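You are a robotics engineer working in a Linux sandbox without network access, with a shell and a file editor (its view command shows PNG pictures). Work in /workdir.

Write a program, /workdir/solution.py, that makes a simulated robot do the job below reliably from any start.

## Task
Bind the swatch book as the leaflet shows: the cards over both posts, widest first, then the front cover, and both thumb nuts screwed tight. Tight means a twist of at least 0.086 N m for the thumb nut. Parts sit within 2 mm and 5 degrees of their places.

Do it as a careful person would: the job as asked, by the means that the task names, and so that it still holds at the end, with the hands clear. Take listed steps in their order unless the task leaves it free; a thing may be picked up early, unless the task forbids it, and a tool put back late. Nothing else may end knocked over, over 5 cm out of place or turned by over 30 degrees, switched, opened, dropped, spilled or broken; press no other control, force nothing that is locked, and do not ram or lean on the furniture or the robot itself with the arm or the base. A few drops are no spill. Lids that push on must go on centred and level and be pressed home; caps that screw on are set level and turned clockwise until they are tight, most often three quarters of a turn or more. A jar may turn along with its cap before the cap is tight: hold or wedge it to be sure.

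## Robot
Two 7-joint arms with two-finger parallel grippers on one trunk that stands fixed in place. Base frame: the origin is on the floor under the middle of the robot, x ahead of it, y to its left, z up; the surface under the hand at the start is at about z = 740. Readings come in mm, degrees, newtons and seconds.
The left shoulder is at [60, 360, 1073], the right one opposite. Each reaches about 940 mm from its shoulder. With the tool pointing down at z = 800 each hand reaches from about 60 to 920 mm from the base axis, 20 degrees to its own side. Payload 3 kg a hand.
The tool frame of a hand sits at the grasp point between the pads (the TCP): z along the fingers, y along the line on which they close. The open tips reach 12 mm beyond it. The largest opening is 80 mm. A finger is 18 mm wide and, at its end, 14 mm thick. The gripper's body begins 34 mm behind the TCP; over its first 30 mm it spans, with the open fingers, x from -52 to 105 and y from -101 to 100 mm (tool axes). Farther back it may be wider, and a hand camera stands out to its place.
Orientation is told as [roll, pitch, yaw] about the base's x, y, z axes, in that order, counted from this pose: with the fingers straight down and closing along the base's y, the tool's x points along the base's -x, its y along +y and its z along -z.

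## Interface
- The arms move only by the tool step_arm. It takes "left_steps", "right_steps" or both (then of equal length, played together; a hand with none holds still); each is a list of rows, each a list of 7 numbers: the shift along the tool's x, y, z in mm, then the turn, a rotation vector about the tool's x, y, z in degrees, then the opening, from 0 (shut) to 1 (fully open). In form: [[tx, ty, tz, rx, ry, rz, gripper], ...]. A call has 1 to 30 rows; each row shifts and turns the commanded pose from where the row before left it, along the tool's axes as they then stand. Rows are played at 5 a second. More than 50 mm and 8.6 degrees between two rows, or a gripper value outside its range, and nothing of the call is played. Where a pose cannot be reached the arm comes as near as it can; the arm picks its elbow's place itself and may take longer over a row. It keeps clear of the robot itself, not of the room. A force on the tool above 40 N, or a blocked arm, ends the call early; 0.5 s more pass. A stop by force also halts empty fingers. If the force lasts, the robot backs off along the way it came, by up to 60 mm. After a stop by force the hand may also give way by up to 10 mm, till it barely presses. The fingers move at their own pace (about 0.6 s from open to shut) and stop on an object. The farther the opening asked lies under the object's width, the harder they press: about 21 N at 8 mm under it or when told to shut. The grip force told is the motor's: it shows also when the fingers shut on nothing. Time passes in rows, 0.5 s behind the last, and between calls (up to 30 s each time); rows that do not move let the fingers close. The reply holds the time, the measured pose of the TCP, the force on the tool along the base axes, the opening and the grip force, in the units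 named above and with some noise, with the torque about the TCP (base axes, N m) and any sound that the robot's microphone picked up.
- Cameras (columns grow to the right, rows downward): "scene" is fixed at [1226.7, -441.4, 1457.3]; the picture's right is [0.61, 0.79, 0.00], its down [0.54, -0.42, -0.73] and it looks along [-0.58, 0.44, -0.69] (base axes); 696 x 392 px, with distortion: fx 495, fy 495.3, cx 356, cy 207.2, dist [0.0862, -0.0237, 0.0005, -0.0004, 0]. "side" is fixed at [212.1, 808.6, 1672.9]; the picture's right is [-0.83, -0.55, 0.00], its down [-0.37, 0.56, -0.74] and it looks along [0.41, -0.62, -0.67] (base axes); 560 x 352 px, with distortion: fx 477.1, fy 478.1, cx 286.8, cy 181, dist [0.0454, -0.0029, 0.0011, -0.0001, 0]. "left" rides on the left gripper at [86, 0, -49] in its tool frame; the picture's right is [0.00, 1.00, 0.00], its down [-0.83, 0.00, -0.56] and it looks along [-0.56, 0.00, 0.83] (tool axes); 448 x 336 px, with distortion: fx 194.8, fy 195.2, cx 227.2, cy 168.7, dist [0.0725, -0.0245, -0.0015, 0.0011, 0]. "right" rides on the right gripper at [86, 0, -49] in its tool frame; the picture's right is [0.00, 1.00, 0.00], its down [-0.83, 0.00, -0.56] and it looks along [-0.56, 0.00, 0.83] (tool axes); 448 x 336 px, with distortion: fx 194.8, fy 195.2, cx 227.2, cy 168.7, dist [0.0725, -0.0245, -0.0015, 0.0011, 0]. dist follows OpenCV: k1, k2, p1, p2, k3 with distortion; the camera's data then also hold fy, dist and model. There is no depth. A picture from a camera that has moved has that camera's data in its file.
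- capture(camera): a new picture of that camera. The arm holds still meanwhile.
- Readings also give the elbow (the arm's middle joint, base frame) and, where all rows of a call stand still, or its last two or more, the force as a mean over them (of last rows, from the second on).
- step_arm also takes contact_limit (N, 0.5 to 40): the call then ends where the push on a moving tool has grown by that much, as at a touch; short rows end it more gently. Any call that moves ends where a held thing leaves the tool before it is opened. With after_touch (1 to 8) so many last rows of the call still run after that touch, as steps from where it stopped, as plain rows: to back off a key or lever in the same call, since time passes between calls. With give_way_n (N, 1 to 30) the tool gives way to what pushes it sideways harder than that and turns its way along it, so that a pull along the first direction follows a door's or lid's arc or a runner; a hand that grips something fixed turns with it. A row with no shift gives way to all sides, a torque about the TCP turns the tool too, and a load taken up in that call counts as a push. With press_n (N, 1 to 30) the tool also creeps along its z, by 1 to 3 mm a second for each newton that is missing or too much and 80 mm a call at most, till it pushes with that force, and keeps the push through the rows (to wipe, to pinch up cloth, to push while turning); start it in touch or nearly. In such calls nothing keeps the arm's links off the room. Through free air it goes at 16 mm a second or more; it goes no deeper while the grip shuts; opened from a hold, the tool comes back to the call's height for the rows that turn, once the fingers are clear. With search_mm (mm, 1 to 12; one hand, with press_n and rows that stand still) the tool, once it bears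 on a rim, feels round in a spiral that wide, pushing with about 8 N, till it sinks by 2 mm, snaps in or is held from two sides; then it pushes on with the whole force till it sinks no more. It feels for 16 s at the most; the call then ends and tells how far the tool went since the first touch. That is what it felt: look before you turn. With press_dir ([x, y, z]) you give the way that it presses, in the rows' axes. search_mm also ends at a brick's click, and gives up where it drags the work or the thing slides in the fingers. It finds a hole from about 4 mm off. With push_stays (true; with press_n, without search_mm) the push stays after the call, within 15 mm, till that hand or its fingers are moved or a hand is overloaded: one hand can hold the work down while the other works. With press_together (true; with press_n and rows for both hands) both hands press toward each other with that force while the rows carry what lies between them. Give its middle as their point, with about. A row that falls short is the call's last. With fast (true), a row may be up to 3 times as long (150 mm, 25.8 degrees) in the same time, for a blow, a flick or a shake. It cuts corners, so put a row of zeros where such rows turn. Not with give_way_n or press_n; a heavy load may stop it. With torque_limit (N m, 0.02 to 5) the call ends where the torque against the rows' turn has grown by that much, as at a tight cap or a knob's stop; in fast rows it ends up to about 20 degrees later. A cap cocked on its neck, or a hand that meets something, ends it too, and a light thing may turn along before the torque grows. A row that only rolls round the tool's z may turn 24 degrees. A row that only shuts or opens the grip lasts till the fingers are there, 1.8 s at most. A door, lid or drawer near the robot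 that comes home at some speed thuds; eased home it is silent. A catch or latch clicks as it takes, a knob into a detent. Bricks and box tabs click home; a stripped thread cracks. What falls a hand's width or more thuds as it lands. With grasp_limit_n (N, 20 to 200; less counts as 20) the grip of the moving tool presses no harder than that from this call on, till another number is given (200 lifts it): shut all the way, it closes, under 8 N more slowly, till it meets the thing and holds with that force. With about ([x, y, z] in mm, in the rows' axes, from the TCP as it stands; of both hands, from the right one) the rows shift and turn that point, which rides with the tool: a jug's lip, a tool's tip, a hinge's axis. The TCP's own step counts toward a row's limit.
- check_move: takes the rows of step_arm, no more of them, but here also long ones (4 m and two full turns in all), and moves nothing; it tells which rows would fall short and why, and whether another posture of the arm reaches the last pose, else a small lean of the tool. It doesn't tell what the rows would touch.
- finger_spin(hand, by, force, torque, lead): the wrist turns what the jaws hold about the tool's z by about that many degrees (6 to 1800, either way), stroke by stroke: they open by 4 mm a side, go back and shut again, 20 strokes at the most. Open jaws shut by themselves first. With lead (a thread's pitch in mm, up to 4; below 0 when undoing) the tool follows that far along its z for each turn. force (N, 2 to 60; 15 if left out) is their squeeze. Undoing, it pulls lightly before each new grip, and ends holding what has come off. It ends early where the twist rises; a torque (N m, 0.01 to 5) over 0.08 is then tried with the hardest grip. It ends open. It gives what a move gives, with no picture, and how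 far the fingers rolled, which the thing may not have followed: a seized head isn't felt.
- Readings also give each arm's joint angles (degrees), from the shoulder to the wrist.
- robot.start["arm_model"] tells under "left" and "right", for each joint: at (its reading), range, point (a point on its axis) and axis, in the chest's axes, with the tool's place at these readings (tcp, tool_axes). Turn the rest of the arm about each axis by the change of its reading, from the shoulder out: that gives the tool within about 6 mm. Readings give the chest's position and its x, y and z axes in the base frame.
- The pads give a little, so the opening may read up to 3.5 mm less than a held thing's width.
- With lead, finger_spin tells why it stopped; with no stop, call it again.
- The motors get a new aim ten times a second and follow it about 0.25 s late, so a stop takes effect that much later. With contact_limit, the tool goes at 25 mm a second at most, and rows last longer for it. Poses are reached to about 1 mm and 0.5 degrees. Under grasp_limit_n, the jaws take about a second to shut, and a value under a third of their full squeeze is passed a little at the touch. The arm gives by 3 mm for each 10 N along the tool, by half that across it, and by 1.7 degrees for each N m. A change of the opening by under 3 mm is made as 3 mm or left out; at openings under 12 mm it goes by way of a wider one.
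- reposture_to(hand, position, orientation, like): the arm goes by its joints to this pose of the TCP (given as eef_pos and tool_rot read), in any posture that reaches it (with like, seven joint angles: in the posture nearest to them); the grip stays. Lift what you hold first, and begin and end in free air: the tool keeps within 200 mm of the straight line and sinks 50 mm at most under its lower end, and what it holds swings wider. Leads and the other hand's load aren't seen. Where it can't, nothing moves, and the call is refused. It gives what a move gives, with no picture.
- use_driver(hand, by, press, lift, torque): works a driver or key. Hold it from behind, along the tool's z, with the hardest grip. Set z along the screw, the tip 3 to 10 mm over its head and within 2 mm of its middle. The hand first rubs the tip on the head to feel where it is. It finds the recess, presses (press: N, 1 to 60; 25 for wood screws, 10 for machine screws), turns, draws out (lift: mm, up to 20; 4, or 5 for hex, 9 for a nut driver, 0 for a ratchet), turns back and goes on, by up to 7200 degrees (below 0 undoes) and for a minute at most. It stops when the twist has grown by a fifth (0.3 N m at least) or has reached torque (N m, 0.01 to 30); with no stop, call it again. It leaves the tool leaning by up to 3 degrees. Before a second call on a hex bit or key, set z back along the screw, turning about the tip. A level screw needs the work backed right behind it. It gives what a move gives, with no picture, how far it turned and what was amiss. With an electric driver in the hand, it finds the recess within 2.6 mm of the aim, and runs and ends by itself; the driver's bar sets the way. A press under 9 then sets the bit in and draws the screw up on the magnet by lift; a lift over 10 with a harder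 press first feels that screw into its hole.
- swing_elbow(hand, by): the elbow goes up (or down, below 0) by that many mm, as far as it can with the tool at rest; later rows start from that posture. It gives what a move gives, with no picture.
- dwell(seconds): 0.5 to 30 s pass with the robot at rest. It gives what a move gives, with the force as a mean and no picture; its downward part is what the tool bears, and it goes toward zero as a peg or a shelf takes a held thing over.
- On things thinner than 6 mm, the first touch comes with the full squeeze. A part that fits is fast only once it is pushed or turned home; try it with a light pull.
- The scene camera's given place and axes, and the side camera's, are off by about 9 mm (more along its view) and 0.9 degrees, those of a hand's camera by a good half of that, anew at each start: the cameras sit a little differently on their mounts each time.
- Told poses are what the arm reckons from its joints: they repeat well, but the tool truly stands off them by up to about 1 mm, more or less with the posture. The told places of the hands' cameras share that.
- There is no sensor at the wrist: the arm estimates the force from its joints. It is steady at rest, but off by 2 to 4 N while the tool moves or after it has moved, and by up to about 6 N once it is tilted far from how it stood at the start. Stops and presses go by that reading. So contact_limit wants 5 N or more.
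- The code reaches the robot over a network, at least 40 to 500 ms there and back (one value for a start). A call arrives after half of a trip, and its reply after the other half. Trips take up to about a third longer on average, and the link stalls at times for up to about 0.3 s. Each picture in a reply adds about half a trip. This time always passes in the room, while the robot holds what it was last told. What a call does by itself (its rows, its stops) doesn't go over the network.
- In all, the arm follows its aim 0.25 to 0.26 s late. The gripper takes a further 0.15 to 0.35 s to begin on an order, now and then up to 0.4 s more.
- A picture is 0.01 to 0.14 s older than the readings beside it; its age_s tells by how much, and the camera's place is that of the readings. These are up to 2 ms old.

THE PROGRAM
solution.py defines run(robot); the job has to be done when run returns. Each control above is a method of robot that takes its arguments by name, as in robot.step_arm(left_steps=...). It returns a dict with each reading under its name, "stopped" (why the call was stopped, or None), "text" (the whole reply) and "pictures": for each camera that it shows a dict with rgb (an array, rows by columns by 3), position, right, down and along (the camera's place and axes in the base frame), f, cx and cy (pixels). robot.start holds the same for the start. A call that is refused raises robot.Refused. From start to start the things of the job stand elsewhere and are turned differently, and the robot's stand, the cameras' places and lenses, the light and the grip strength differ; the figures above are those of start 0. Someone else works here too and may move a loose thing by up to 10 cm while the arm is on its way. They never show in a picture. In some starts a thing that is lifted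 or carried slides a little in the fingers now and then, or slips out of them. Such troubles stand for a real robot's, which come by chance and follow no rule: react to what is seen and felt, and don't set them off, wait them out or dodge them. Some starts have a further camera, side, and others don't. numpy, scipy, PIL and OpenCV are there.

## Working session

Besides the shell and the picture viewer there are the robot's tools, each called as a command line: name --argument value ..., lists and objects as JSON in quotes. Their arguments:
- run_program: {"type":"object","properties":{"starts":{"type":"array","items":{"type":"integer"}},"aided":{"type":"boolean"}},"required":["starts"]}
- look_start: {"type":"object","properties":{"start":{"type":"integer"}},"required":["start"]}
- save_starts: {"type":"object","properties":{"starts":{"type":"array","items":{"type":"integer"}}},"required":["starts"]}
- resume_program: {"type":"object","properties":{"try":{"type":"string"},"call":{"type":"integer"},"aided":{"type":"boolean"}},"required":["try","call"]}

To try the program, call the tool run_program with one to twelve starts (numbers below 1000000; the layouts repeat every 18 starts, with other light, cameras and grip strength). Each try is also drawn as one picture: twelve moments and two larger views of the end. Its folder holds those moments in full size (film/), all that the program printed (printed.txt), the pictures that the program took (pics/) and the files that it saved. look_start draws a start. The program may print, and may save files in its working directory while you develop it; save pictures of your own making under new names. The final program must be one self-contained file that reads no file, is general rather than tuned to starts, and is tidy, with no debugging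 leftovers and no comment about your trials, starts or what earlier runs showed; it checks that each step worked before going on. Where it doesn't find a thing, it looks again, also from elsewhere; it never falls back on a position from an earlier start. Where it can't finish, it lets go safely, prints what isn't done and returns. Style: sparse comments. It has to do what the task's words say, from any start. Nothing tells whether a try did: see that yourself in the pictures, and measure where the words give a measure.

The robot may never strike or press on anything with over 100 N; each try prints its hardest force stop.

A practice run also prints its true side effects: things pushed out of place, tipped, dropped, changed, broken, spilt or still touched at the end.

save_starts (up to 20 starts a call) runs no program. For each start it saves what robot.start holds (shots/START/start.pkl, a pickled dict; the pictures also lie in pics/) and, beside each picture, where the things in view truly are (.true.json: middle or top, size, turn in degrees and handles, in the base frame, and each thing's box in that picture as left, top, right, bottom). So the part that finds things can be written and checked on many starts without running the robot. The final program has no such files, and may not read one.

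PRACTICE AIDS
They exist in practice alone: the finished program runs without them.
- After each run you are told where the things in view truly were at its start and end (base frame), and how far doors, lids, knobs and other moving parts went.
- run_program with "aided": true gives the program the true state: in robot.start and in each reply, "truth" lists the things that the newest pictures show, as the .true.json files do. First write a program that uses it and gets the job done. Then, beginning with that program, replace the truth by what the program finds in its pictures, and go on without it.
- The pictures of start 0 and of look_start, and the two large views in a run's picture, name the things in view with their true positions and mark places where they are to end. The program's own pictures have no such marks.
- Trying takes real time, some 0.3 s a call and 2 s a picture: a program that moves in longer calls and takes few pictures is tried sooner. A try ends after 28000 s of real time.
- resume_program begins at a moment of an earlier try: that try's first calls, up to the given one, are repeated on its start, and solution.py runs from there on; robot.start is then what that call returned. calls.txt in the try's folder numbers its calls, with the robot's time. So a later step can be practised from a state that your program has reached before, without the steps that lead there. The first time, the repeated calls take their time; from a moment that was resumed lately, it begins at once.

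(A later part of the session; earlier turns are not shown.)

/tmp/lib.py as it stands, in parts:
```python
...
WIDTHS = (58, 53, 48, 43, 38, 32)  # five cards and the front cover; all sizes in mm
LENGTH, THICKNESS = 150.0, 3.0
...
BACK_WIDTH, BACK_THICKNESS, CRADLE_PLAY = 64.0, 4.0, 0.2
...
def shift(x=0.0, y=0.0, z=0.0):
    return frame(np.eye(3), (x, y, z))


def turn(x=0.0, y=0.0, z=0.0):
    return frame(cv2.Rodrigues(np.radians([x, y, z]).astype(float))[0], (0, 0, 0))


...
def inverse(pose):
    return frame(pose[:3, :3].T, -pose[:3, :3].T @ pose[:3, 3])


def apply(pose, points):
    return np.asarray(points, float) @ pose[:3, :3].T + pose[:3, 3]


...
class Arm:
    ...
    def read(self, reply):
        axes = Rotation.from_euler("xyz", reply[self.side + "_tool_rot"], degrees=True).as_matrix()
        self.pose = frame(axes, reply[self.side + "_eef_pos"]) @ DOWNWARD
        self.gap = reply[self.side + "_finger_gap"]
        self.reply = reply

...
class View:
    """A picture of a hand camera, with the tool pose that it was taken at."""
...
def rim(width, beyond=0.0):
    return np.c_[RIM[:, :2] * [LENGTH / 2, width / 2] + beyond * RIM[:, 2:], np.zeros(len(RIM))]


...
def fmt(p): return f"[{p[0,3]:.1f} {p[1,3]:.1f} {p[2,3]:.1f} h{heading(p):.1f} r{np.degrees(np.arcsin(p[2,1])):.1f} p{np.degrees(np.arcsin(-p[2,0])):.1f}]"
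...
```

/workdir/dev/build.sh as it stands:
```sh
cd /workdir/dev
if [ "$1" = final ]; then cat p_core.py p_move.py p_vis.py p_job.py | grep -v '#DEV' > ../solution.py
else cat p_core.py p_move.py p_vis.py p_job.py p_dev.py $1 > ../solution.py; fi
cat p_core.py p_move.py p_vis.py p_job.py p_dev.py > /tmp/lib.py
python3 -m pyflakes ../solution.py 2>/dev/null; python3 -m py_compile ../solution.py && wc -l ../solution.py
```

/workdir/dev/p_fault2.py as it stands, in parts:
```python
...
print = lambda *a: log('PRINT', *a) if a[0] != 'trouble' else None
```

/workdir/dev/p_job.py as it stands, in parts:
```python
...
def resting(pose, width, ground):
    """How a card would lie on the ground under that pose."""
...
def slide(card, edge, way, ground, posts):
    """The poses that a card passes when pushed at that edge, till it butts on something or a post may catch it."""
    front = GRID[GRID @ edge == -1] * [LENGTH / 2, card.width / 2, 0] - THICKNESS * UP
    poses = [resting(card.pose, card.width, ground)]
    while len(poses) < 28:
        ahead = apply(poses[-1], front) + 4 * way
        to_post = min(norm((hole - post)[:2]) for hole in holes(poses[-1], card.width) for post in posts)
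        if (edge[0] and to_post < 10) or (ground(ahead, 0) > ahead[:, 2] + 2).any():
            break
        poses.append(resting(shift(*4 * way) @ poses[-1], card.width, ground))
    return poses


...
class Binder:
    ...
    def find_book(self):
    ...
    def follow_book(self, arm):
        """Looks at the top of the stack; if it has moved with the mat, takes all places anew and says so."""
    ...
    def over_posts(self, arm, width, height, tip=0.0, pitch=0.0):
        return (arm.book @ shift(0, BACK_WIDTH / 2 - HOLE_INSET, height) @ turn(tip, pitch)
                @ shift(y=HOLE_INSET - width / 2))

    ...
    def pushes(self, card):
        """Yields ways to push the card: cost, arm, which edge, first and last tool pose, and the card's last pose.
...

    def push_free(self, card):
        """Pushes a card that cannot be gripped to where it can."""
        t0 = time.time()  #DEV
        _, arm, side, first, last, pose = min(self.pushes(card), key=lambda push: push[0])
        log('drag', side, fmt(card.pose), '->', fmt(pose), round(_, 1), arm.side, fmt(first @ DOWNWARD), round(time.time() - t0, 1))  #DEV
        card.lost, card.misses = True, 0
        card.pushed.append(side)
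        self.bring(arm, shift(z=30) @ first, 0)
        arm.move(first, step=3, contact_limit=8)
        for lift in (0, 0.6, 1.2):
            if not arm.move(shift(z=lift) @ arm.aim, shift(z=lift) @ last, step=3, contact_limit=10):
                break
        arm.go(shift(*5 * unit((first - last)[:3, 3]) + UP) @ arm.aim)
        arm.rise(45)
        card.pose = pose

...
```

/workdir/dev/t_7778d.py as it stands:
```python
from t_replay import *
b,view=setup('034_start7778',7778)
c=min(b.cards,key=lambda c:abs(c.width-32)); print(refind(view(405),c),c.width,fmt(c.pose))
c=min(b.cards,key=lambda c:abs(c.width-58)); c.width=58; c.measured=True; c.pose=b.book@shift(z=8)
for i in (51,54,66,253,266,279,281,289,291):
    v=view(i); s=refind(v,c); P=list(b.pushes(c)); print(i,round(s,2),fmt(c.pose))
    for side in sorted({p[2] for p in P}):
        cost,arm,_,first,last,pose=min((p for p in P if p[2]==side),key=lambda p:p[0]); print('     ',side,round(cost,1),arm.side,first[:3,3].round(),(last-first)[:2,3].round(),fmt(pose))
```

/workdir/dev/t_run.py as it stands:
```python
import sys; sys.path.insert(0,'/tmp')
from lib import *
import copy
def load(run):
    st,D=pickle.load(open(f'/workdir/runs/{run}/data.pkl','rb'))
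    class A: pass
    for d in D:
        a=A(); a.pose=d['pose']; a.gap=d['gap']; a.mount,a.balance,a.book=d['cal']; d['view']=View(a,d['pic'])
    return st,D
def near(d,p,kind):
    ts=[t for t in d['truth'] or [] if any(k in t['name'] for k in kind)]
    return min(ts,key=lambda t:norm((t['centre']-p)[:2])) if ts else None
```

```bash
cd /workdir; n=$(ls -d runs/*_start82 | tail -1 | cut -c6-8); for r in runs/${n}_*; do echo "== $r"; grep -E '^(TROUBLE|drag|DRAGGED|PRINT [TN]|book)' $r/log.txt | sed -E 's/ (left|right) \[.*//; s/\.0//g; s/TROUBLE INJECTED/INJ/; s/DRAGGED/   =>/' | cut -c1-120; done
```

```text
== runs/038_start103
INJ 58 [([710, -238, 754], 0, 13)]
drag 1 [708.2 -238.2 754.7 h0.1 r-13.2 p-0] -> [708.2 -254.2 756.3 h0.1 r0 p0] -5
   => [([710, -254, 755], 0, 0)]
INJ 58 [([738, 4, 766], -90, 30)]
drag 1 [738 4.6 766.7 h-89.8 r29.6 p0.1] -> [726 4.6 753 h-89.8 r0 p-0] -2.4
   => [([725, 4, 751], -90, 0)]
INJ 53 [([599, 245, 754], -90, 14)]
drag 3 [599.5 244.4 755 h-89.6 r14.1 p-0.3] -> [615.5 244.5 756.9 h-89.6 r-0 p-0] -5.2
   => [([614, 245, 755], -90, 0)]
INJ 53 [([741, -1, 767], -90, 29)]
drag 1 [740.8 -0.1 768.4 h-89.8 r29.4 p0.2] -> [728.8 -0.1 756 h-89.8 r0 p0] -2.4
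   => [([730, 0, 754], -90, 0)]
INJ 48 [([788, 245, 754], -90, 15)]
drag 3 [789.2 244.3 754.6 h-89.6 r15.4 p-0.4] -> [805.2 244.4 757.6 h-89.6 r0 p0] -5.4
   => [([803, 245, 755], -90, 0)]
INJ 48 [([749, -1, 771], -90, 34)]
drag 1 [749 -0.9 771.6 h-89.8 r34.3 p0.2] -> [729 -1 759 h-89.8 r0 p-0] -2.1
   => [([729, -2, 757], -90, 0)]
INJ 43 [([709, -379, 747], 0, 0)]
drag 0 [708.7 -378.7 748.5 h-0.3 r-0.1 p0.2] -> [660.7 -378.5 749 h-0.3 r0 p0] -1.3
   => [([661, -378, 747], 0, 0)]
INJ 38 [([710, -180, 754], 0, 20)]
drag 3 [708.1 -180.3 754.1 h0.3 r19.5 p0.2] -> [708 -164.3 756.9 h0.3 r0 p-0] -5.4
   => [([709, -168, 755], 0, 0)]
INJ 38 [([752, -12, 773], -90, 32)]
drag 1 [752.4 -12.6 773.7 h-89.8 r32 p-0.6] -> [736.4 -12.8 765 h-89.8 r0 p-0] -2.3
   => [([736, -12, 763], -91, 0)]
INJ 32 [([696, 245, 754], -90, 23)]
drag 3 [695.9 246.8 754.8 h-89.7 r23.4 p-0.1] -> [707.9 246.8 757.4 h-89.7 r0 p0] -2.5
   => [([704, 245, 755], -90, 0)]
INJ 32 [([753, 10, 774], -90, 29)]
drag 0 [752.6 11 774.2 h-89.9 r27.9 p0.4] -> [752.6 59 774.1 h-89.9 r7.5 p-17.8] -1.7
   => [([739, 62, 766], -89, 0)]
PRINT The swatch book is bound.
== runs/038_start82
INJ 58 [([710, -238, 754], 0, 13)]
drag 1 [708.6 -238.2 754.8 h-0.5 r-12.8 p-0.2] -> [708.5 -254.2 756.4 h-0.5 r0 p0] -5
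   => [([710, -255, 755], 0, 0)]
INJ 58 [([738, 4, 765], -90, 29)]
drag 1 [737.1 4.4 766.1 h-90.2 r29.3 p0.2] -> [725.1 4.5 753 h-90.2 r0 p-0] -2.4
   => [([724, 4, 751], -90, 0)]
INJ 53 [([599, 246, 754], -90, 14)]
drag 3 [598.7 244.8 755.1 h-90.6 r14 p-0.1] -> [614.7 244.7 757.2 h-90.6 r0 p0] -5.2
   => [([615, 245, 755], -90, 0)]
INJ 53 [([741, -1, 768], -90, 30)]
drag 1 [740.8 -0.5 768.4 h-90.2 r30.1 p0.2] -> [728.8 -0.5 756 h-90.2 r0 p-0] -2.4
   => [([728, 0, 754], -90, 0)]
INJ 48 [([789, 245, 754], -90, 15)]
drag 3 [788.6 244 755.2 h-90.5 r15.5 p-0] -> [804.6 243.9 757.3 h-90.5 r0 p0] -5.4
   => [([804, 245, 755], -90, 0)]
INJ 48 [([750, -2, 771], -90, 36)]
drag 1 [749.5 -1.5 772.6 h-90.1 r36.2 p-0.2] -> [729.5 -1.5 759 h-90.1 r-0 p0] -2.1
   => [([729, -2, 757], -90, 0)]
INJ 43 [([710, -378, 747], 0, 0)]
drag 0 [709.3 -378.6 748.6 h0.1 r0 p0.1] -> [661.3 -378.7 749 h0.1 r0 p-0] -1.3
   => [([662, -378, 747], 0, 0)]
INJ 38 [([710, -180, 754], 0, 20)]
drag 3 [708.1 -180.5 754.1 h-0.1 r19.6 p0.1] -> [708.2 -164.5 756.6 h-0.1 r-0 p-0] -5.4
   => [([710, -168, 755], 0, 0)]
INJ 38 [([753, -11, 774], -90, 33)]
drag 1 [751.7 -11.2 774 h-90.1 r33.1 p0.2] -> [735.7 -11.2 765 h-90.1 r0 p0] -2.3
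   => [([734, -11, 763], -88, 0)]
INJ 32 [([696, 245, 754], -90, 23)]
drag 3 [695.2 245.3 754.3 h-90.3 r24.3 p0.6] -> [707.2 245.2 758 h-90.3 r0 p-0] -2.5
   => [([704, 245, 755], -90, 0)]
drag 0 [703.6 245.5 756.5 h-90.4 r0.2 p-0.1] -> [704 293.5 758 h-90.4 r0 p-0] -5.3
   => [([705, 293, 755], -91, 0)]
INJ 32 [([754, 9, 774], -90, 30)]
drag 0 [752.9 10 773.8 h-90.1 r29.2 p0.6] -> [752.9 58 774.3 h-90.1 r8.1 p-17.8] -1.7
   => [([741, 62, 766], -90, 0)]
PRINT The swatch book is bound.
== runs/038_start83
INJ 58 [([760, -240, 754], 0, 13)]
drag 1 [759.4 -239.1 754.8 h-0.4 r-13.7 p0.2] -> [759.4 -251.1 756.2 h-0.4 r0 p0] -5.6
   => [([760, -251, 755], 0, 0)]
INJ 58 [([795, -13, 768], -90, 35)]
drag 1 [795.7 -11.5 768.9 h-90.2 r33.6 p0.5] -> [775.7 -11.3 753 h-90.2 r0 p-0] -1.4
   => [([776, -13, 751], -90, 0)]
drag 0 [776.5 -11.5 752.6 h-90.6 r-1.5 p0.2] -> [777.3 68.5 753 h-90.6 r0 p-0] -4.6
   => [([775, 65, 751], -89, 0)]
INJ 53 [([692, 245, 752], -90, 10)]
drag 0 [692.2 243.5 754 h-89.4 r-10.5 p0.1] -> [691.2 347.5 753.4 h-89.4 r0 p-5.7] -1.8
   => [([699, 351, 751], -90, 5)]
INJ 48 [([828, 245, 752], -90, 11)]
drag 3 [827.4 242.7 753.1 h-89.5 r11.1 p-0.1] -> [851.4 242.9 757.3 h-89.5 r0 p0] -5.2
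   => [([852, 245, 755], -90, 0)]
INJ 43 [([759, -366, 753], 0, 14)]
drag 3 [760 -365.5 753.4 h-0.7 r15.1 p-0.1] -> [760.2 -345.5 756.5 h-0.7 r0 p0] -5.3
   => [([760, -348, 755], 0, 0)]
INJ 43 [([801, -6, 760], -90, 0)]
INJ 38 [([761, -179, 754], 0, 21)]
drag 3 [761.7 -178.3 754 h-0.4 r21.5 p-0.3] -> [761.8 -166.3 756.1 h-0.4 r-0 p-0] -5.6
   => [([761, -169, 755], 0, 0)]
INJ 38 [([794, 8, 771], -90, 25)]
drag 1 [795.3 10.2 771.4 h-90.7 r23.7 p0.4] -> [783.3 10.4 765 h-90.7 r0 p-0] -2
   => [([781, 8, 763], -88, 0)]
drag 0 [782.1 8.8 764.5 h-88 r-4.2 p-0.3] -> [780.4 56.8 765 h-88 r-0 p0] -5.1
   => [([780, 55, 763], -87, 0)]
INJ 32 [([740, 244, 752], -90, 18)]
drag 3 [738.4 243.6 753.9 h-89.6 r18 p-0.1] -> [750.4 243.6 756.8 h-89.6 r0 p-0] -2.6
   => [([744, 244, 753], -90, 22)]
drag 2 [743.2 243.6 754.3 h-89.6 r21.7 p0.4] -> [743.7 163.6 754.9 h-89.6 r0 p4.6] -4.2
   => [([738, 166, 752], -90, 16)]
drag 3 [736.7 165.1 753 h-89.5 r17.1 p-0.3] -> [764.7 165.4 755.3 h-89.5 r-0 p4.8] -4.7
   => [([763, 169, 754], -71, 5)]
INJ 32 [([802, 4, 775], -90, 32)]
drag 0 [800.4 4.4 775.4 h-89.6 r31.9 p0.1] -> [800 56.4 775.1 h-89.6 r10.7 p-17.8] -1.3
   => [([787, 10, 766], -89, 0)]
PRINT The swatch book is bound.
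== runs/038_start92
INJ 58 [([709, -340, 754], 0, 13)]
drag 1 [708.1 -339.5 755.5 h-0.4 r-13.4 p-0] -> [708 -351.5 756.6 h-0.4 r0 p0] -5.3
   => [([709, -353, 755], 0, 0)]
INJ 58 [([743, -114, 767], -90, 33)]
drag 1 [742.1 -113.8 767.9 h-89.9 r33.3 p0.3] -> [726.1 -113.7 753 h-89.9 r-0 p0] -2.4
   => [([725, -114, 751], -90, 0)]
INJ 53 [([643, 144, 752], -90, 10)]
drag 1 [642.9 144.9 753.7 h-90.3 r-10.5 p-0.1] -> [626.9 145 758.9 h-90.3 r0 p-2.4] -4.7
   => [([626, 145, 755], -90, 17)]
drag 0 [626.3 145 756.5 h-90.2 r-16.6 p0] -> [626.3 149 758.6 h-90.2 r-0 p-2.4] -5.7
   => [([629, 149, 755], -91, 14)]
drag 2 [629.8 149.6 756.5 h-91.6 r-14 p-0.4] -> [627.9 85.6 761.1 h-91.6 r-0 p0] -6.2
   => [([639, 86, 753], -90, 11)]
INJ 48 [([778, 145, 752], -90, 11)]
drag 3 [778.3 143.2 752.7 h-89.7 r11.1 p-0.2] -> [806.3 143.4 757 h-89.7 r0 p0] -5
   => [([805, 145, 755], -90, 0)]
TROUBLE stopped in row 6 (left hand): the held thing left the tool
INJ 43 [([710, -465, 753], 0, 15)]
drag 3 [709.8 -465.5 754.4 h-0.1 r14.8 p-0.2] -> [709.8 -445.5 758 h-0.1 r0 p-0] -5.3
   => [([710, -447, 755], 0, 0)]
INJ 43 [([750, -105, 760], -91, 0)]
INJ 38 [([710, -279, 754], 0, 20)]
drag 3 [709.5 -279.5 755.3 h-0.5 r20.3 p0.4] -> [709.7 -263.5 756.5 h-0.5 r-0 p-0] -5.4
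   => [([709, -268, 755], 0, 0)]
INJ 38 [([747, -92, 772], -90, 26)]
drag 0 [746.5 -91.7 772.8 h-90 r26.4 p0.1] -> [746.4 -43.7 773.2 h-90 r25.7 p0] -1.8
   => [([746, -45, 771], -89, 25)]
INJ 32 [([690, 145, 752], -90, 18)]
drag 3 [689.3 146.5 752.9 h-90.4 r17.2 p0.1] -> [705.3 146.4 756.5 h-90.4 r0 p0] -2.4
   => [([702, 145, 755], -90, 0)]
INJ 32 [([753, -97, 775], -90, 32)]
drag 1 [752.1 -96.5 775.3 h-89.9 r32.9 p0.2] -> [748.1 -96.5 774.5 h-89.9 r23.9 p-0] 1.7
   => [([747, -97, 773], -90, 24)]
PRINT The swatch book is bound.
== runs/038_start98
INJ 58 [([761, -172, 754], 0, 13)]
drag 3 [760.8 -171.5 754.9 h0.2 r13.9 p0] -> [760.8 -159.5 756.6 h0.2 r0 p0] -4.4
   => [([760, -164, 755], 1, 0)]
INJ 58 [([786, 87, 765], -90, 28)]
drag 1 [785.5 86.2 765.8 h-90.1 r27.7 p-0.2] -> [777.5 86.2 753 h-90.1 r0 p-0] -2.5
   => [([776, 87, 751], -90, 0)]
INJ 53 [([649, 345, 754], -90, 14)]
drag 3 [649.6 345.1 754.8 h-90 r14.7 p0.1] -> [665.6 345 756.4 h-90 r0 p-0] -5.3
   => [([665, 345, 755], -90, 0)]
INJ 48 [([823, 345, 752], -90, 10)]
drag 2 [823.3 343.3 752.5 h-89.8 r9.7 p0] -> [823.4 295.3 752.8 h-89.8 r9.1 p0] -0.4
   => [([820, 295, 747], -90, 0)]
INJ 43 [([760, -259, 754], 0, 19)]
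drag 3 [759.6 -258.2 756 h-0.5 r19 p0.1] -> [759.7 -250.2 756.3 h-0.5 r-0 p-0] -5.7
   => [([760, -252, 755], 0, 0)]
INJ 43 [([797, 83, 771], -90, 29)]
drag 1 [796.8 82.5 771.2 h-90.1 r29 p-0.5] -> [780.8 82.4 762 h-90.1 r0 p-0] -2.1
   => [([781, 83, 760], -90, 0)]
INJ 38 [([759, -92, 752], 0, 13)]
drag 3 [759.3 -91.4 752.4 h-0 r13.2 p0.2] -> [759.4 -63.4 756.3 h-0 r0 p0] -5
   => [([759, -67, 755], 0, 0)]
INJ 32 [([744, 344, 753], -90, 22)]
drag 3 [744.8 345.4 753.8 h-90 r21.1 p0.1] -> [752.8 345.3 760.1 h-90 r-0 p0] -2.7
   => [([747, 345, 754], -90, 25)]
drag 0 [746.8 345.1 754.5 h-90 r24.5 p0.3] -> [746.8 409.1 758.5 h-90 r0 p-7.3] -3.8
   => [([733, 369, 747], -90, 0)]
drag 0 [733.7 369 748 h-89.7 r-0.2 p0.4] -> [733.1 473 751.6 h-89.7 r0 p-6.6] -4.8
   => [([733, 474, 747], -90, 0)]
PRINT The swatch book is bound.
== runs/038_start99
INJ 58 [([760, -289, 754], 0, 13)]
drag 1 [758.9 -288.5 754.3 h-0.2 r-13.1 p0.4] -> [758.9 -304.5 756.5 h-0.2 r0 p0] -4.8
   => [([760, -306, 755], 0, 0)]
TROUBLE stopped in row 6 (right hand): the held thing left the tool
INJ 58 [([788, -45, 765], -90, 29)]
drag 1 [787.1 -44.5 766.4 h-90.2 r29 p0.2] -> [775.1 -44.4 753 h-90.2 r0 p-0] -2
   => [([774, -45, 751], -90, 0)]
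INJ 53 [([650, 195, 754], -90, 14)]
drag 3 [649.3 195.5 755.1 h-89.9 r14.5 p0.2] -> [665.3 195.5 756.5 h-89.9 r0 p-0] -5.3
   => [([667, 194, 755], -90, 0)]
INJ 53 [([792, -51, 768], -90, 30)]
drag 1 [791.4 -50.3 768.4 h-89.9 r30.5 p0.2] -> [779.4 -50.3 756 h-89.9 r0 p-0] -2.1
   => [([779, -50, 754], -90, 0)]
INJ 48 [([839, 195, 754], -90, 15)]
drag 3 [838.7 195.1 754.8 h-90.2 r15.6 p0.1] -> [854.7 195.1 756.9 h-90.2 r0 p0] -5.4
   => [([854, 195, 755], -90, 0)]
TROUBLE stopped in row 5 (left hand): the held thing left the tool
INJ 48 [([800, -52, 771], -90, 35)]
drag 1 [799.3 -51.8 771.9 h-89.9 r35.5 p0.2] -> [779.3 -51.8 759 h-89.9 r-0 p0] -1.5
   => [([799, -55, 757], -90, 0)]
INJ 43 [([760, -429, 747], 0, 0)]
drag 3 [758.9 -429 748.5 h-0 r-0.2 p0.3] -> [758.9 -397 756.5 h-0 r0 p-0] -4.9
   => [([760, -415, 747], 0, 0)]
drag 3 [759.1 -414.7 748.4 h-0.1 r0.8 p0.3] -> [759.1 -398.7 756.5 h-0.1 r-0 p-0] -4.8
   => [([760, -404, 747], 0, 0)]
drag 2 [759.1 -404.3 748.1 h-0.1 r-0.6 p0.6] -> [815.1 -404.5 756.5 h-0.1 r0 p0] -6.2
   => [([760, -404, 747], 0, 0)]
drag 0 [758.1 -404.3 747.9 h-0.1 r-1.4 p0.2] -> [650.1 -404 752.1 h-0.1 r0 p-4.6] -7.6
   => [([760, -404, 747], 0, 0)]
TROUBLE it did not go over the posts
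TROUBLE something is in the way of the fingers
TROUBLE something is in the way of the fingers
drag 2 [759.6 -404.4 748.3 h-0.1 r0.3 p0.5] -> [867.6 -404.6 752.3 h-0.1 r-0 p4.9] -7.1
   => [([760, -404, 747], 0, 0)]
TROUBLE something is in the way of the fingers
TROUBLE something is in the way of the fingers
drag 0 [759.3 -404.4 748 h-0.1 r0.3 p0.5] -> [651.3 -404.2 752.3 h-0.1 r0 p-4.9] -6.6
   => [([760, -404, 747], 0, 0)]
TROUBLE something is in the way of the fingers
drag 2 [760.8 -404 748.8 h-0 r1.2 p-0.1] -> [868.8 -404.1 752.3 h-0 r-0 p4.9] -6.2
   => [([760, -404, 747], 0, 0)]
drag 0 [760.7 -403.9 748.7 h-0 r-0.4 p-0.1] -> [652.7 -403.8 752.5 h-0 r0 p-4.6] -5.6
   => [([760, -404, 747], 0, 0)]
drag 2 [760.6 -403.9 748.7 h0 r1.1 p-0.1] -> [868.6 -403.9 752.3 h0 r-0 p4.9] -5.2
   => [([760, -404, 747], 0, 0)]
drag 0 [760.6 -403.8 748.6 h0 r-0.8 p-0.3] -> [652.6 -403.8 752.5 h0 r0 p-4.6] -4.6
   => [([760, -404, 747], 0, 0)]
TROUBLE it did not go over the posts
drag 2 [760.5 -403.9 748.7 h0 r1.2 p-0.1] -> [868.5 -403.9 752.3 h0 r-0 p4.9] -4.2
   => [([760, -404, 747], 0, 0)]
drag 0 [760.6 -404 748.8 h-0 r-0.5 p-0.2] -> [652.6 -404 752.5 h-0 r0 p-4.6] -3.6
   => [([760, -404, 747], 0, 0)]
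drag 2 [760.6 -403.9 748.6 h-0 r0.8 p-0.2] -> [868.6 -404 752.3 h-0 r-0 p4.9] -3.2
   => [([760, -404, 747], 0, 0)]
drag 0 [760.7 -404.1 749.1 h-0 r1.1 p0.1] -> [652.7 -404 752.5 h-0 r0 p-4.6] -2.6
   => [([760, -404, 747], 0, 0)]
TROUBLE it did not go over the posts
drag 2 [760.5 -404.2 748.5 h-0 r1.2 p-0.2] -> [868.5 -404.2 752.3 h-0 r-0 p4.9] -2.2
   => [([760, -404, 747], 0, 0)]
drag 3 [760.6 -403.9 748.6 h-0.1 r-0.6 p-0.2] -> [760.7 -371.9 757 h-0.1 r1.4 p0] -1.7
   => [([760, -404, 747], 0, 0)]
drag 0 [760.7 -404 748.8 h-0 r1.1 p-0.2] -> [652.7 -404 752.5 h-0 r0 p-4.6] -1.6
   => [([760, -404, 747], 0, 0)]
drag 2 [760.8 -404.2 748.8 h-0 r0.1 p-0.2] -> [868.8 -404.2 752.3 h-0 r-0 p4.9] -1.2
   => [([760, -404, 747], 0, 0)]
TROUBLE it did not go over the posts
drag 3 [760.7 -403.9 748.9 h-0 r1 p-0.2] -> [760.7 -371.9 757 h-0 r1.4 p0] -0.7
   => [([760, -404, 747], 0, 0)]
drag 0 [760.5 -404.1 748.8 h-0.1 r-0.8 p-0.2] -> [652.5 -403.9 752.3 h-0.1 r0 p-4.9] -0.6
   => [([760, -404, 747], 0, 0)]
drag 2 [760.4 -403.9 748.6 h-0.1 r0.8 p-0.1] -> [868.4 -404 752.3 h-0.1 r-0 p4.9] -0.2
   => [([760, -404, 747], 0, 0)]
drag 3 [760.6 -404 748.7 h-0.1 r-0.4 p0.1] -> [760.6 -372 757 h-0.1 r1.4 p0] 0.3
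   => [([760, -404, 747], 0, 0)]
TROUBLE it did not go over the posts
drag 0 [760.9 -403.9 748.7 h-0 r1.2 p-0.1] -> [652.9 -403.9 752.5 h-0 r0 p-4.6] 0.4
   => [([760, -404, 747], 0, 0)]
drag 2 [760.4 -404 748.8 h-0 r1 p-0] -> [868.4 -404.1 752.3 h-0 r-0 p4.9] 0.8
   => [([760, -404, 747], 0, 0)]
drag 3 [760.5 -404 748.7 h-0.1 r-0.6 p0] -> [760.5 -372 757 h-0.1 r1.4 p0] 1.3
   => [([760, -404, 747], 0, 0)]
drag 0 [760.6 -404 748.5 h-0.1 r1.3 p-0.3] -> [652.6 -403.8 752.5 h-0.1 r0 p-4.6] 1.4
   => [([760, -404, 747], 0, 0)]
TROUBLE it did not go over the posts
PRINT Not done: the 43 mm card, the 38 mm card, the front cover, the first thumb nut, the second thumb nut.
```

```bash
cd /workdir/dev; grep -m1 '^stock' ../runs/038_start99/log.txt | cut -c1-400; python3 - <<'E'
def edit(f,*pairs):
    s=open(f).read()
    for a,b in pairs:
        assert s.count(a)==1,a
        s=s.replace(a,b)
    open(f,'w').write(s)
edit('p_job.py',
('''    poses = [resting(card.pose, card.width, ground)]
''','''    nearby = (resting(card.pose @ shift(x, y), card.width, ground) for x in (0, -3, 3) for y in (0, -1.5, 1.5, -3, 3))
    poses = [min(nearby, key=lambda pose: abs(apply(pose - card.pose, rim(card.width))).max())]
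'''),
('''        card.lost, card.misses = True, 0
        card.pushed.append(side)
''','''        card.lost, card.misses = True, 0
        if card.pushed and not self.hides_book(card) and self.follow_book(arm):
            return
        card.pushed.append(side)
'''),
('''    def push_free(self, card):
        """Pushes a card that cannot be gripped to where it can."""
''','''    def hides_book(self, card):
        edge = apply(inverse(self.book) @ card.pose, rim(card.width))[:, :2]
        return (2 * abs(edge) < [LENGTH, BACK_WIDTH]).all(1).any()

    def push_free(self, card):
        """Pushes a card that cannot be gripped to where it can, unless the push before has moved the mat."""
'''))
E
sh build.sh; cat > t_99.py <<'E'
from t_run import *
st,D=load('038_start99')
class R: start=st
b=Binder(R()); it=iter(D)
def lf(arm,*a):
    d=next(it); arm.pose,arm.gap=d['pose'],d['gap']; return View(arm,d['pic'])
b.look_from=lf; b.find_book()
for w in WIDTHS[:3]:
    c=min(b.cards,key=lambda c:abs(c.width-w)-25*c.trust); b.cards.remove(c); c.width=w; c.pose=b.over_posts(b.arms[0],w,len(b.stack)*3); b.stack.append(c)
c=min(b.cards,key=lambda c:abs(c.width-43)); c.width=43
for x,y,z,h,r in ((758.9,-429,748.5,0,-.2),(760,-415.5,753.4,0,15),(760,-408,756,0,19),(796.8,-67.5,771.2,-90,29),(800,-60,772,-90,35),(781,-60,762,-90,0),(723,-55,749,-90,0)):
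    c.pose=shift(x,y,z)@turn(z=h)@turn(x=r); P=list(b.pushes(c)); print(fmt(c.pose),b.hides_book(c))
    for side in sorted({p[2] for p in P}):
        cost,arm,_,first,last,pose=min((p for p in P if p[2]==side),key=lambda p:p[0]); print('     ',side,round(cost,1),(last-first)[:2,3].round(),fmt(pose))
E
python3 t_99.py; python3 t_7778d.py | head -15
```

```text
stock [('[666.3 194.7 756.5 h-90.2 r-0.0 p0.1]', 53, 1.0), ('[857.1 193.7 756.9 h-90.3 r0.0 p0.1]', 46, 1.0), ('[760.7 194.0 756.7 h-90.1 r-0.1 p-0.0]', 33, 1.0), ('[761.1 -396.2 756.5 h-0.4 r-0.1 p0.3]', 42, 1.0), ('[761.2 -215.6 756.1 h-0.3 r-0.0 p0.7]', 38, 1.0), ('[760.8 -306.0 756.5 h-0.2 r-0.3 p0.4]', 56, 1.0), ('[679.0 -70.7 757.9 h0.0 r0.0 p-0.0]', 20, 1.11), ('[676.3 -7.2 757.9 h0.0 r0.0 
1454 ../solution.py
[758.9 -429.0 748.5 h0.0 r-0.2 p-0.0] False
      0 -1.2 [-56.   0.] [710.9 -430.5 749.0 h0.0 r0.0 p-0.0]
      1 24.6 [  0. -12.] [758.9 -434.5 749.0 h0.0 r0.0 p-0.0]
      2 -1.1 [60.  0.] [810.9 -430.5 749.0 h0.0 r0.0 p-0.0]
      3 1000.0 [0. 0.] [758.9 -430.5 749.0 h0.0 r0.0 p-0.0]
[760.0 -415.5 753.4 h0.0 r15.0 p-0.0] False
      0 -1.2 [-104.    0.] [664.0 -415.5 753.4 h0.0 r0.0 p-4.6]
      1 6.0 [  0. -20.] [760.0 -427.5 752.7 h0.0 r10.0 p0.0]
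      2 -2.0 [100.   0.] [852.0 -415.5 753.6 h0.0 r0.0 p4.9]
      3 -5.4 [-0. 23.] [760.0 -399.5 756.5 h0.0 r-0.0 p-0.0]
[760.0 -408.0 756.0 h0.0 r19.0 p-0.0] False
      0 -2.9 [-76.   0.] [692.0 -408.0 755.8 h0.0 r0.0 p-5.2]
      1 6.2 [  0. -19.] [760.0 -420.0 753.7 h0.0 r12.5 p-0.0]
      2 -2.9 [80.  0.] [832.0 -408.0 755.4 h0.0 r0.0 p4.9]
      3 -5.7 [-0. 15.] [760.0 -400.0 756.5 h0.0 r-0.0 p-0.0]
[796.8 -67.5 771.2 h-90.0 r29.0 p-0.0] True
      0 -0.1 [ 0. 12.] [795.5 -63.5 772.0 h-90.0 r27.7 p-0.0]
      1 -2.3 [-18.   0.] [783.5 -67.5 762.0 h-90.0 r-0.0 p-0.0]
      2 -0.9 [  0. -65.] [795.5 -123.5 771.3 h-90.0 r22.0 p8.8]
      3 0.3 [13.  0.] [799.5 -67.5 773.3 h-90.0 r31.8 p0.0]
[800.0 -60.0 772.0 h-90.0 r35.0 p-0.0] True
      0 1000.0 [0. 0.] [798.8 -60.0 772.6 h-90.0 r29.6 p0.0]
      1 -2.1 [-21.   0.] [782.8 -60.0 762.0 h-90.0 r-0.0 p-0.0]
      2 1000.2 [0. 0.] [798.8 -60.0 772.6 h-90.0 r29.6 p0.0]
      3 0.1 [13. -0.] [802.8 -60.0 774.9 h-90.0 r34.0 p-0.6]
[781.0 -60.0 762.0 h-90.0 r0.0 p-0.0] True
      0 -3.6 [ 0. 76.] [781.0 8.0 762.0 h-90.0 r0.0 p-0.0]
      1 8.6 [-12.   0.] [777.0 -60.0 762.0 h-90.0 r0.0 p0.0]
      2 -3.7 [  0. -64.] [781.0 -116.0 762.0 h-90.0 r-0.0 p0.0]
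      3 -2.9 [12.  0.] [785.0 -60.0 762.0 h-90.0 r-0.0 p0.0]
[723.0 -55.0 749.0 h-90.0 r0.0 p-0.0] False
      0 -0.3 [ 0. 84.] [723.0 21.0 749.0 h-90.0 r0.0 p-0.0]
      1 29.1 [-12.   0.] [719.0 -55.0 749.0 h-90.0 r0.0 p-0.0]
      2 3.1 [  0. -68.] [723.0 -115.0 749.0 h-90.0 r0.0 p-0.0]
      3 1000.0 [0. 0.] [723.0 -55.0 749.0 h-90.0 r0.0 p-0.0]
0.8467741935483871 32 [710.6 144.8 756.3 h-89.7 r0.3 p-0.0]
51 0.96 [729.7 -131.0 764.9 h-84.0 r26.4 p0.3]
      0 -2.5 right [ 740. -227.  763.] [-11. 107.] [719.3 -31.5 753.0 h-84.0 r-0.0 p0.0]
      1 -2.7 right [ 772. -127.  763.] [-13.  -1.] [721.8 -131.8 753.0 h-84.0 r-0.0 p-0.0]
      2 -0.2 left [720. -35. 763.] [  1. -12.] [730.2 -135.0 766.0 h-84.0 r26.6 p-0.0]
      3 0.3 right [ 687. -135.  763.] [35.  2.] [753.6 -128.5 775.4 h-84.0 r36.6 p-3.8]
54 0.92 [729.2 -131.0 765.1 h-84.1 r26.8 p-0.1]
      0 -2.5 right [ 740. -227.  763.] [-11. 107.] [720.3 -31.4 753.0 h-84.1 r-0.0 p0.0]
      1 -2.7 right [ 773. -127.  763.] [-13.  -1.] [722.6 -131.7 753.0 h-84.1 r-0.0 p-0.0]
      2 -0.2 left [721. -34. 763.] [  1. -12.] [730.9 -134.9 766.0 h-84.1 r26.6 p-0.0]
      3 0.3 right [ 688. -135.  763.] [35.  2.] [754.4 -128.4 775.4 h-84.1 r36.6 p-3.8]
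66 0.95 [755.2 -127.2 778.3 h-84.3 r79.4 p0.1]
      0 1000.0 right [ 764. -219.  759.] [0. 0.] [755.2 -130.2 772.8 h-84.3 r0.0 p-15.3]
      2 -4.2 right [746. -36. 763.] [  1. -12.] [755.6 -134.2 772.8 h-84.3 r0.0 p-15.3]
      3 -4.3 right [ 709. -131.  763.] [12.  1.] [759.2 -129.8 771.8 h-84.3 r-0.0 p-14.6]
```

```bash
cd /workdir && wc -l dev/p_*.py && cat dev/build.sh
```

```text
  186 dev/p_core.py
   18 dev/p_dev.py
   33 dev/p_fault.py
   32 dev/p_fault2.py
   27 dev/p_fault3.py
  714 dev/p_job.py
   81 dev/p_move.py
   19 dev/p_plan.py
   18 dev/p_resume.py
   90 dev/p_truthrun.py
  455 dev/p_vis.py
 1673 total
cd /workdir/dev
if [ "$1" = final ]; then cat p_core.py p_move.py p_vis.py p_job.py | grep -v '#DEV' > ../solution.py
else cat p_core.py p_move.py p_vis.py p_job.py p_dev.py $1 > ../solution.py; fi
cat p_core.py p_move.py p_vis.py p_job.py p_dev.py > /tmp/lib.py
python3 -m pyflakes ../solution.py 2>/dev/null; python3 -m py_compile ../solution.py && wc -l ../solution.py
```

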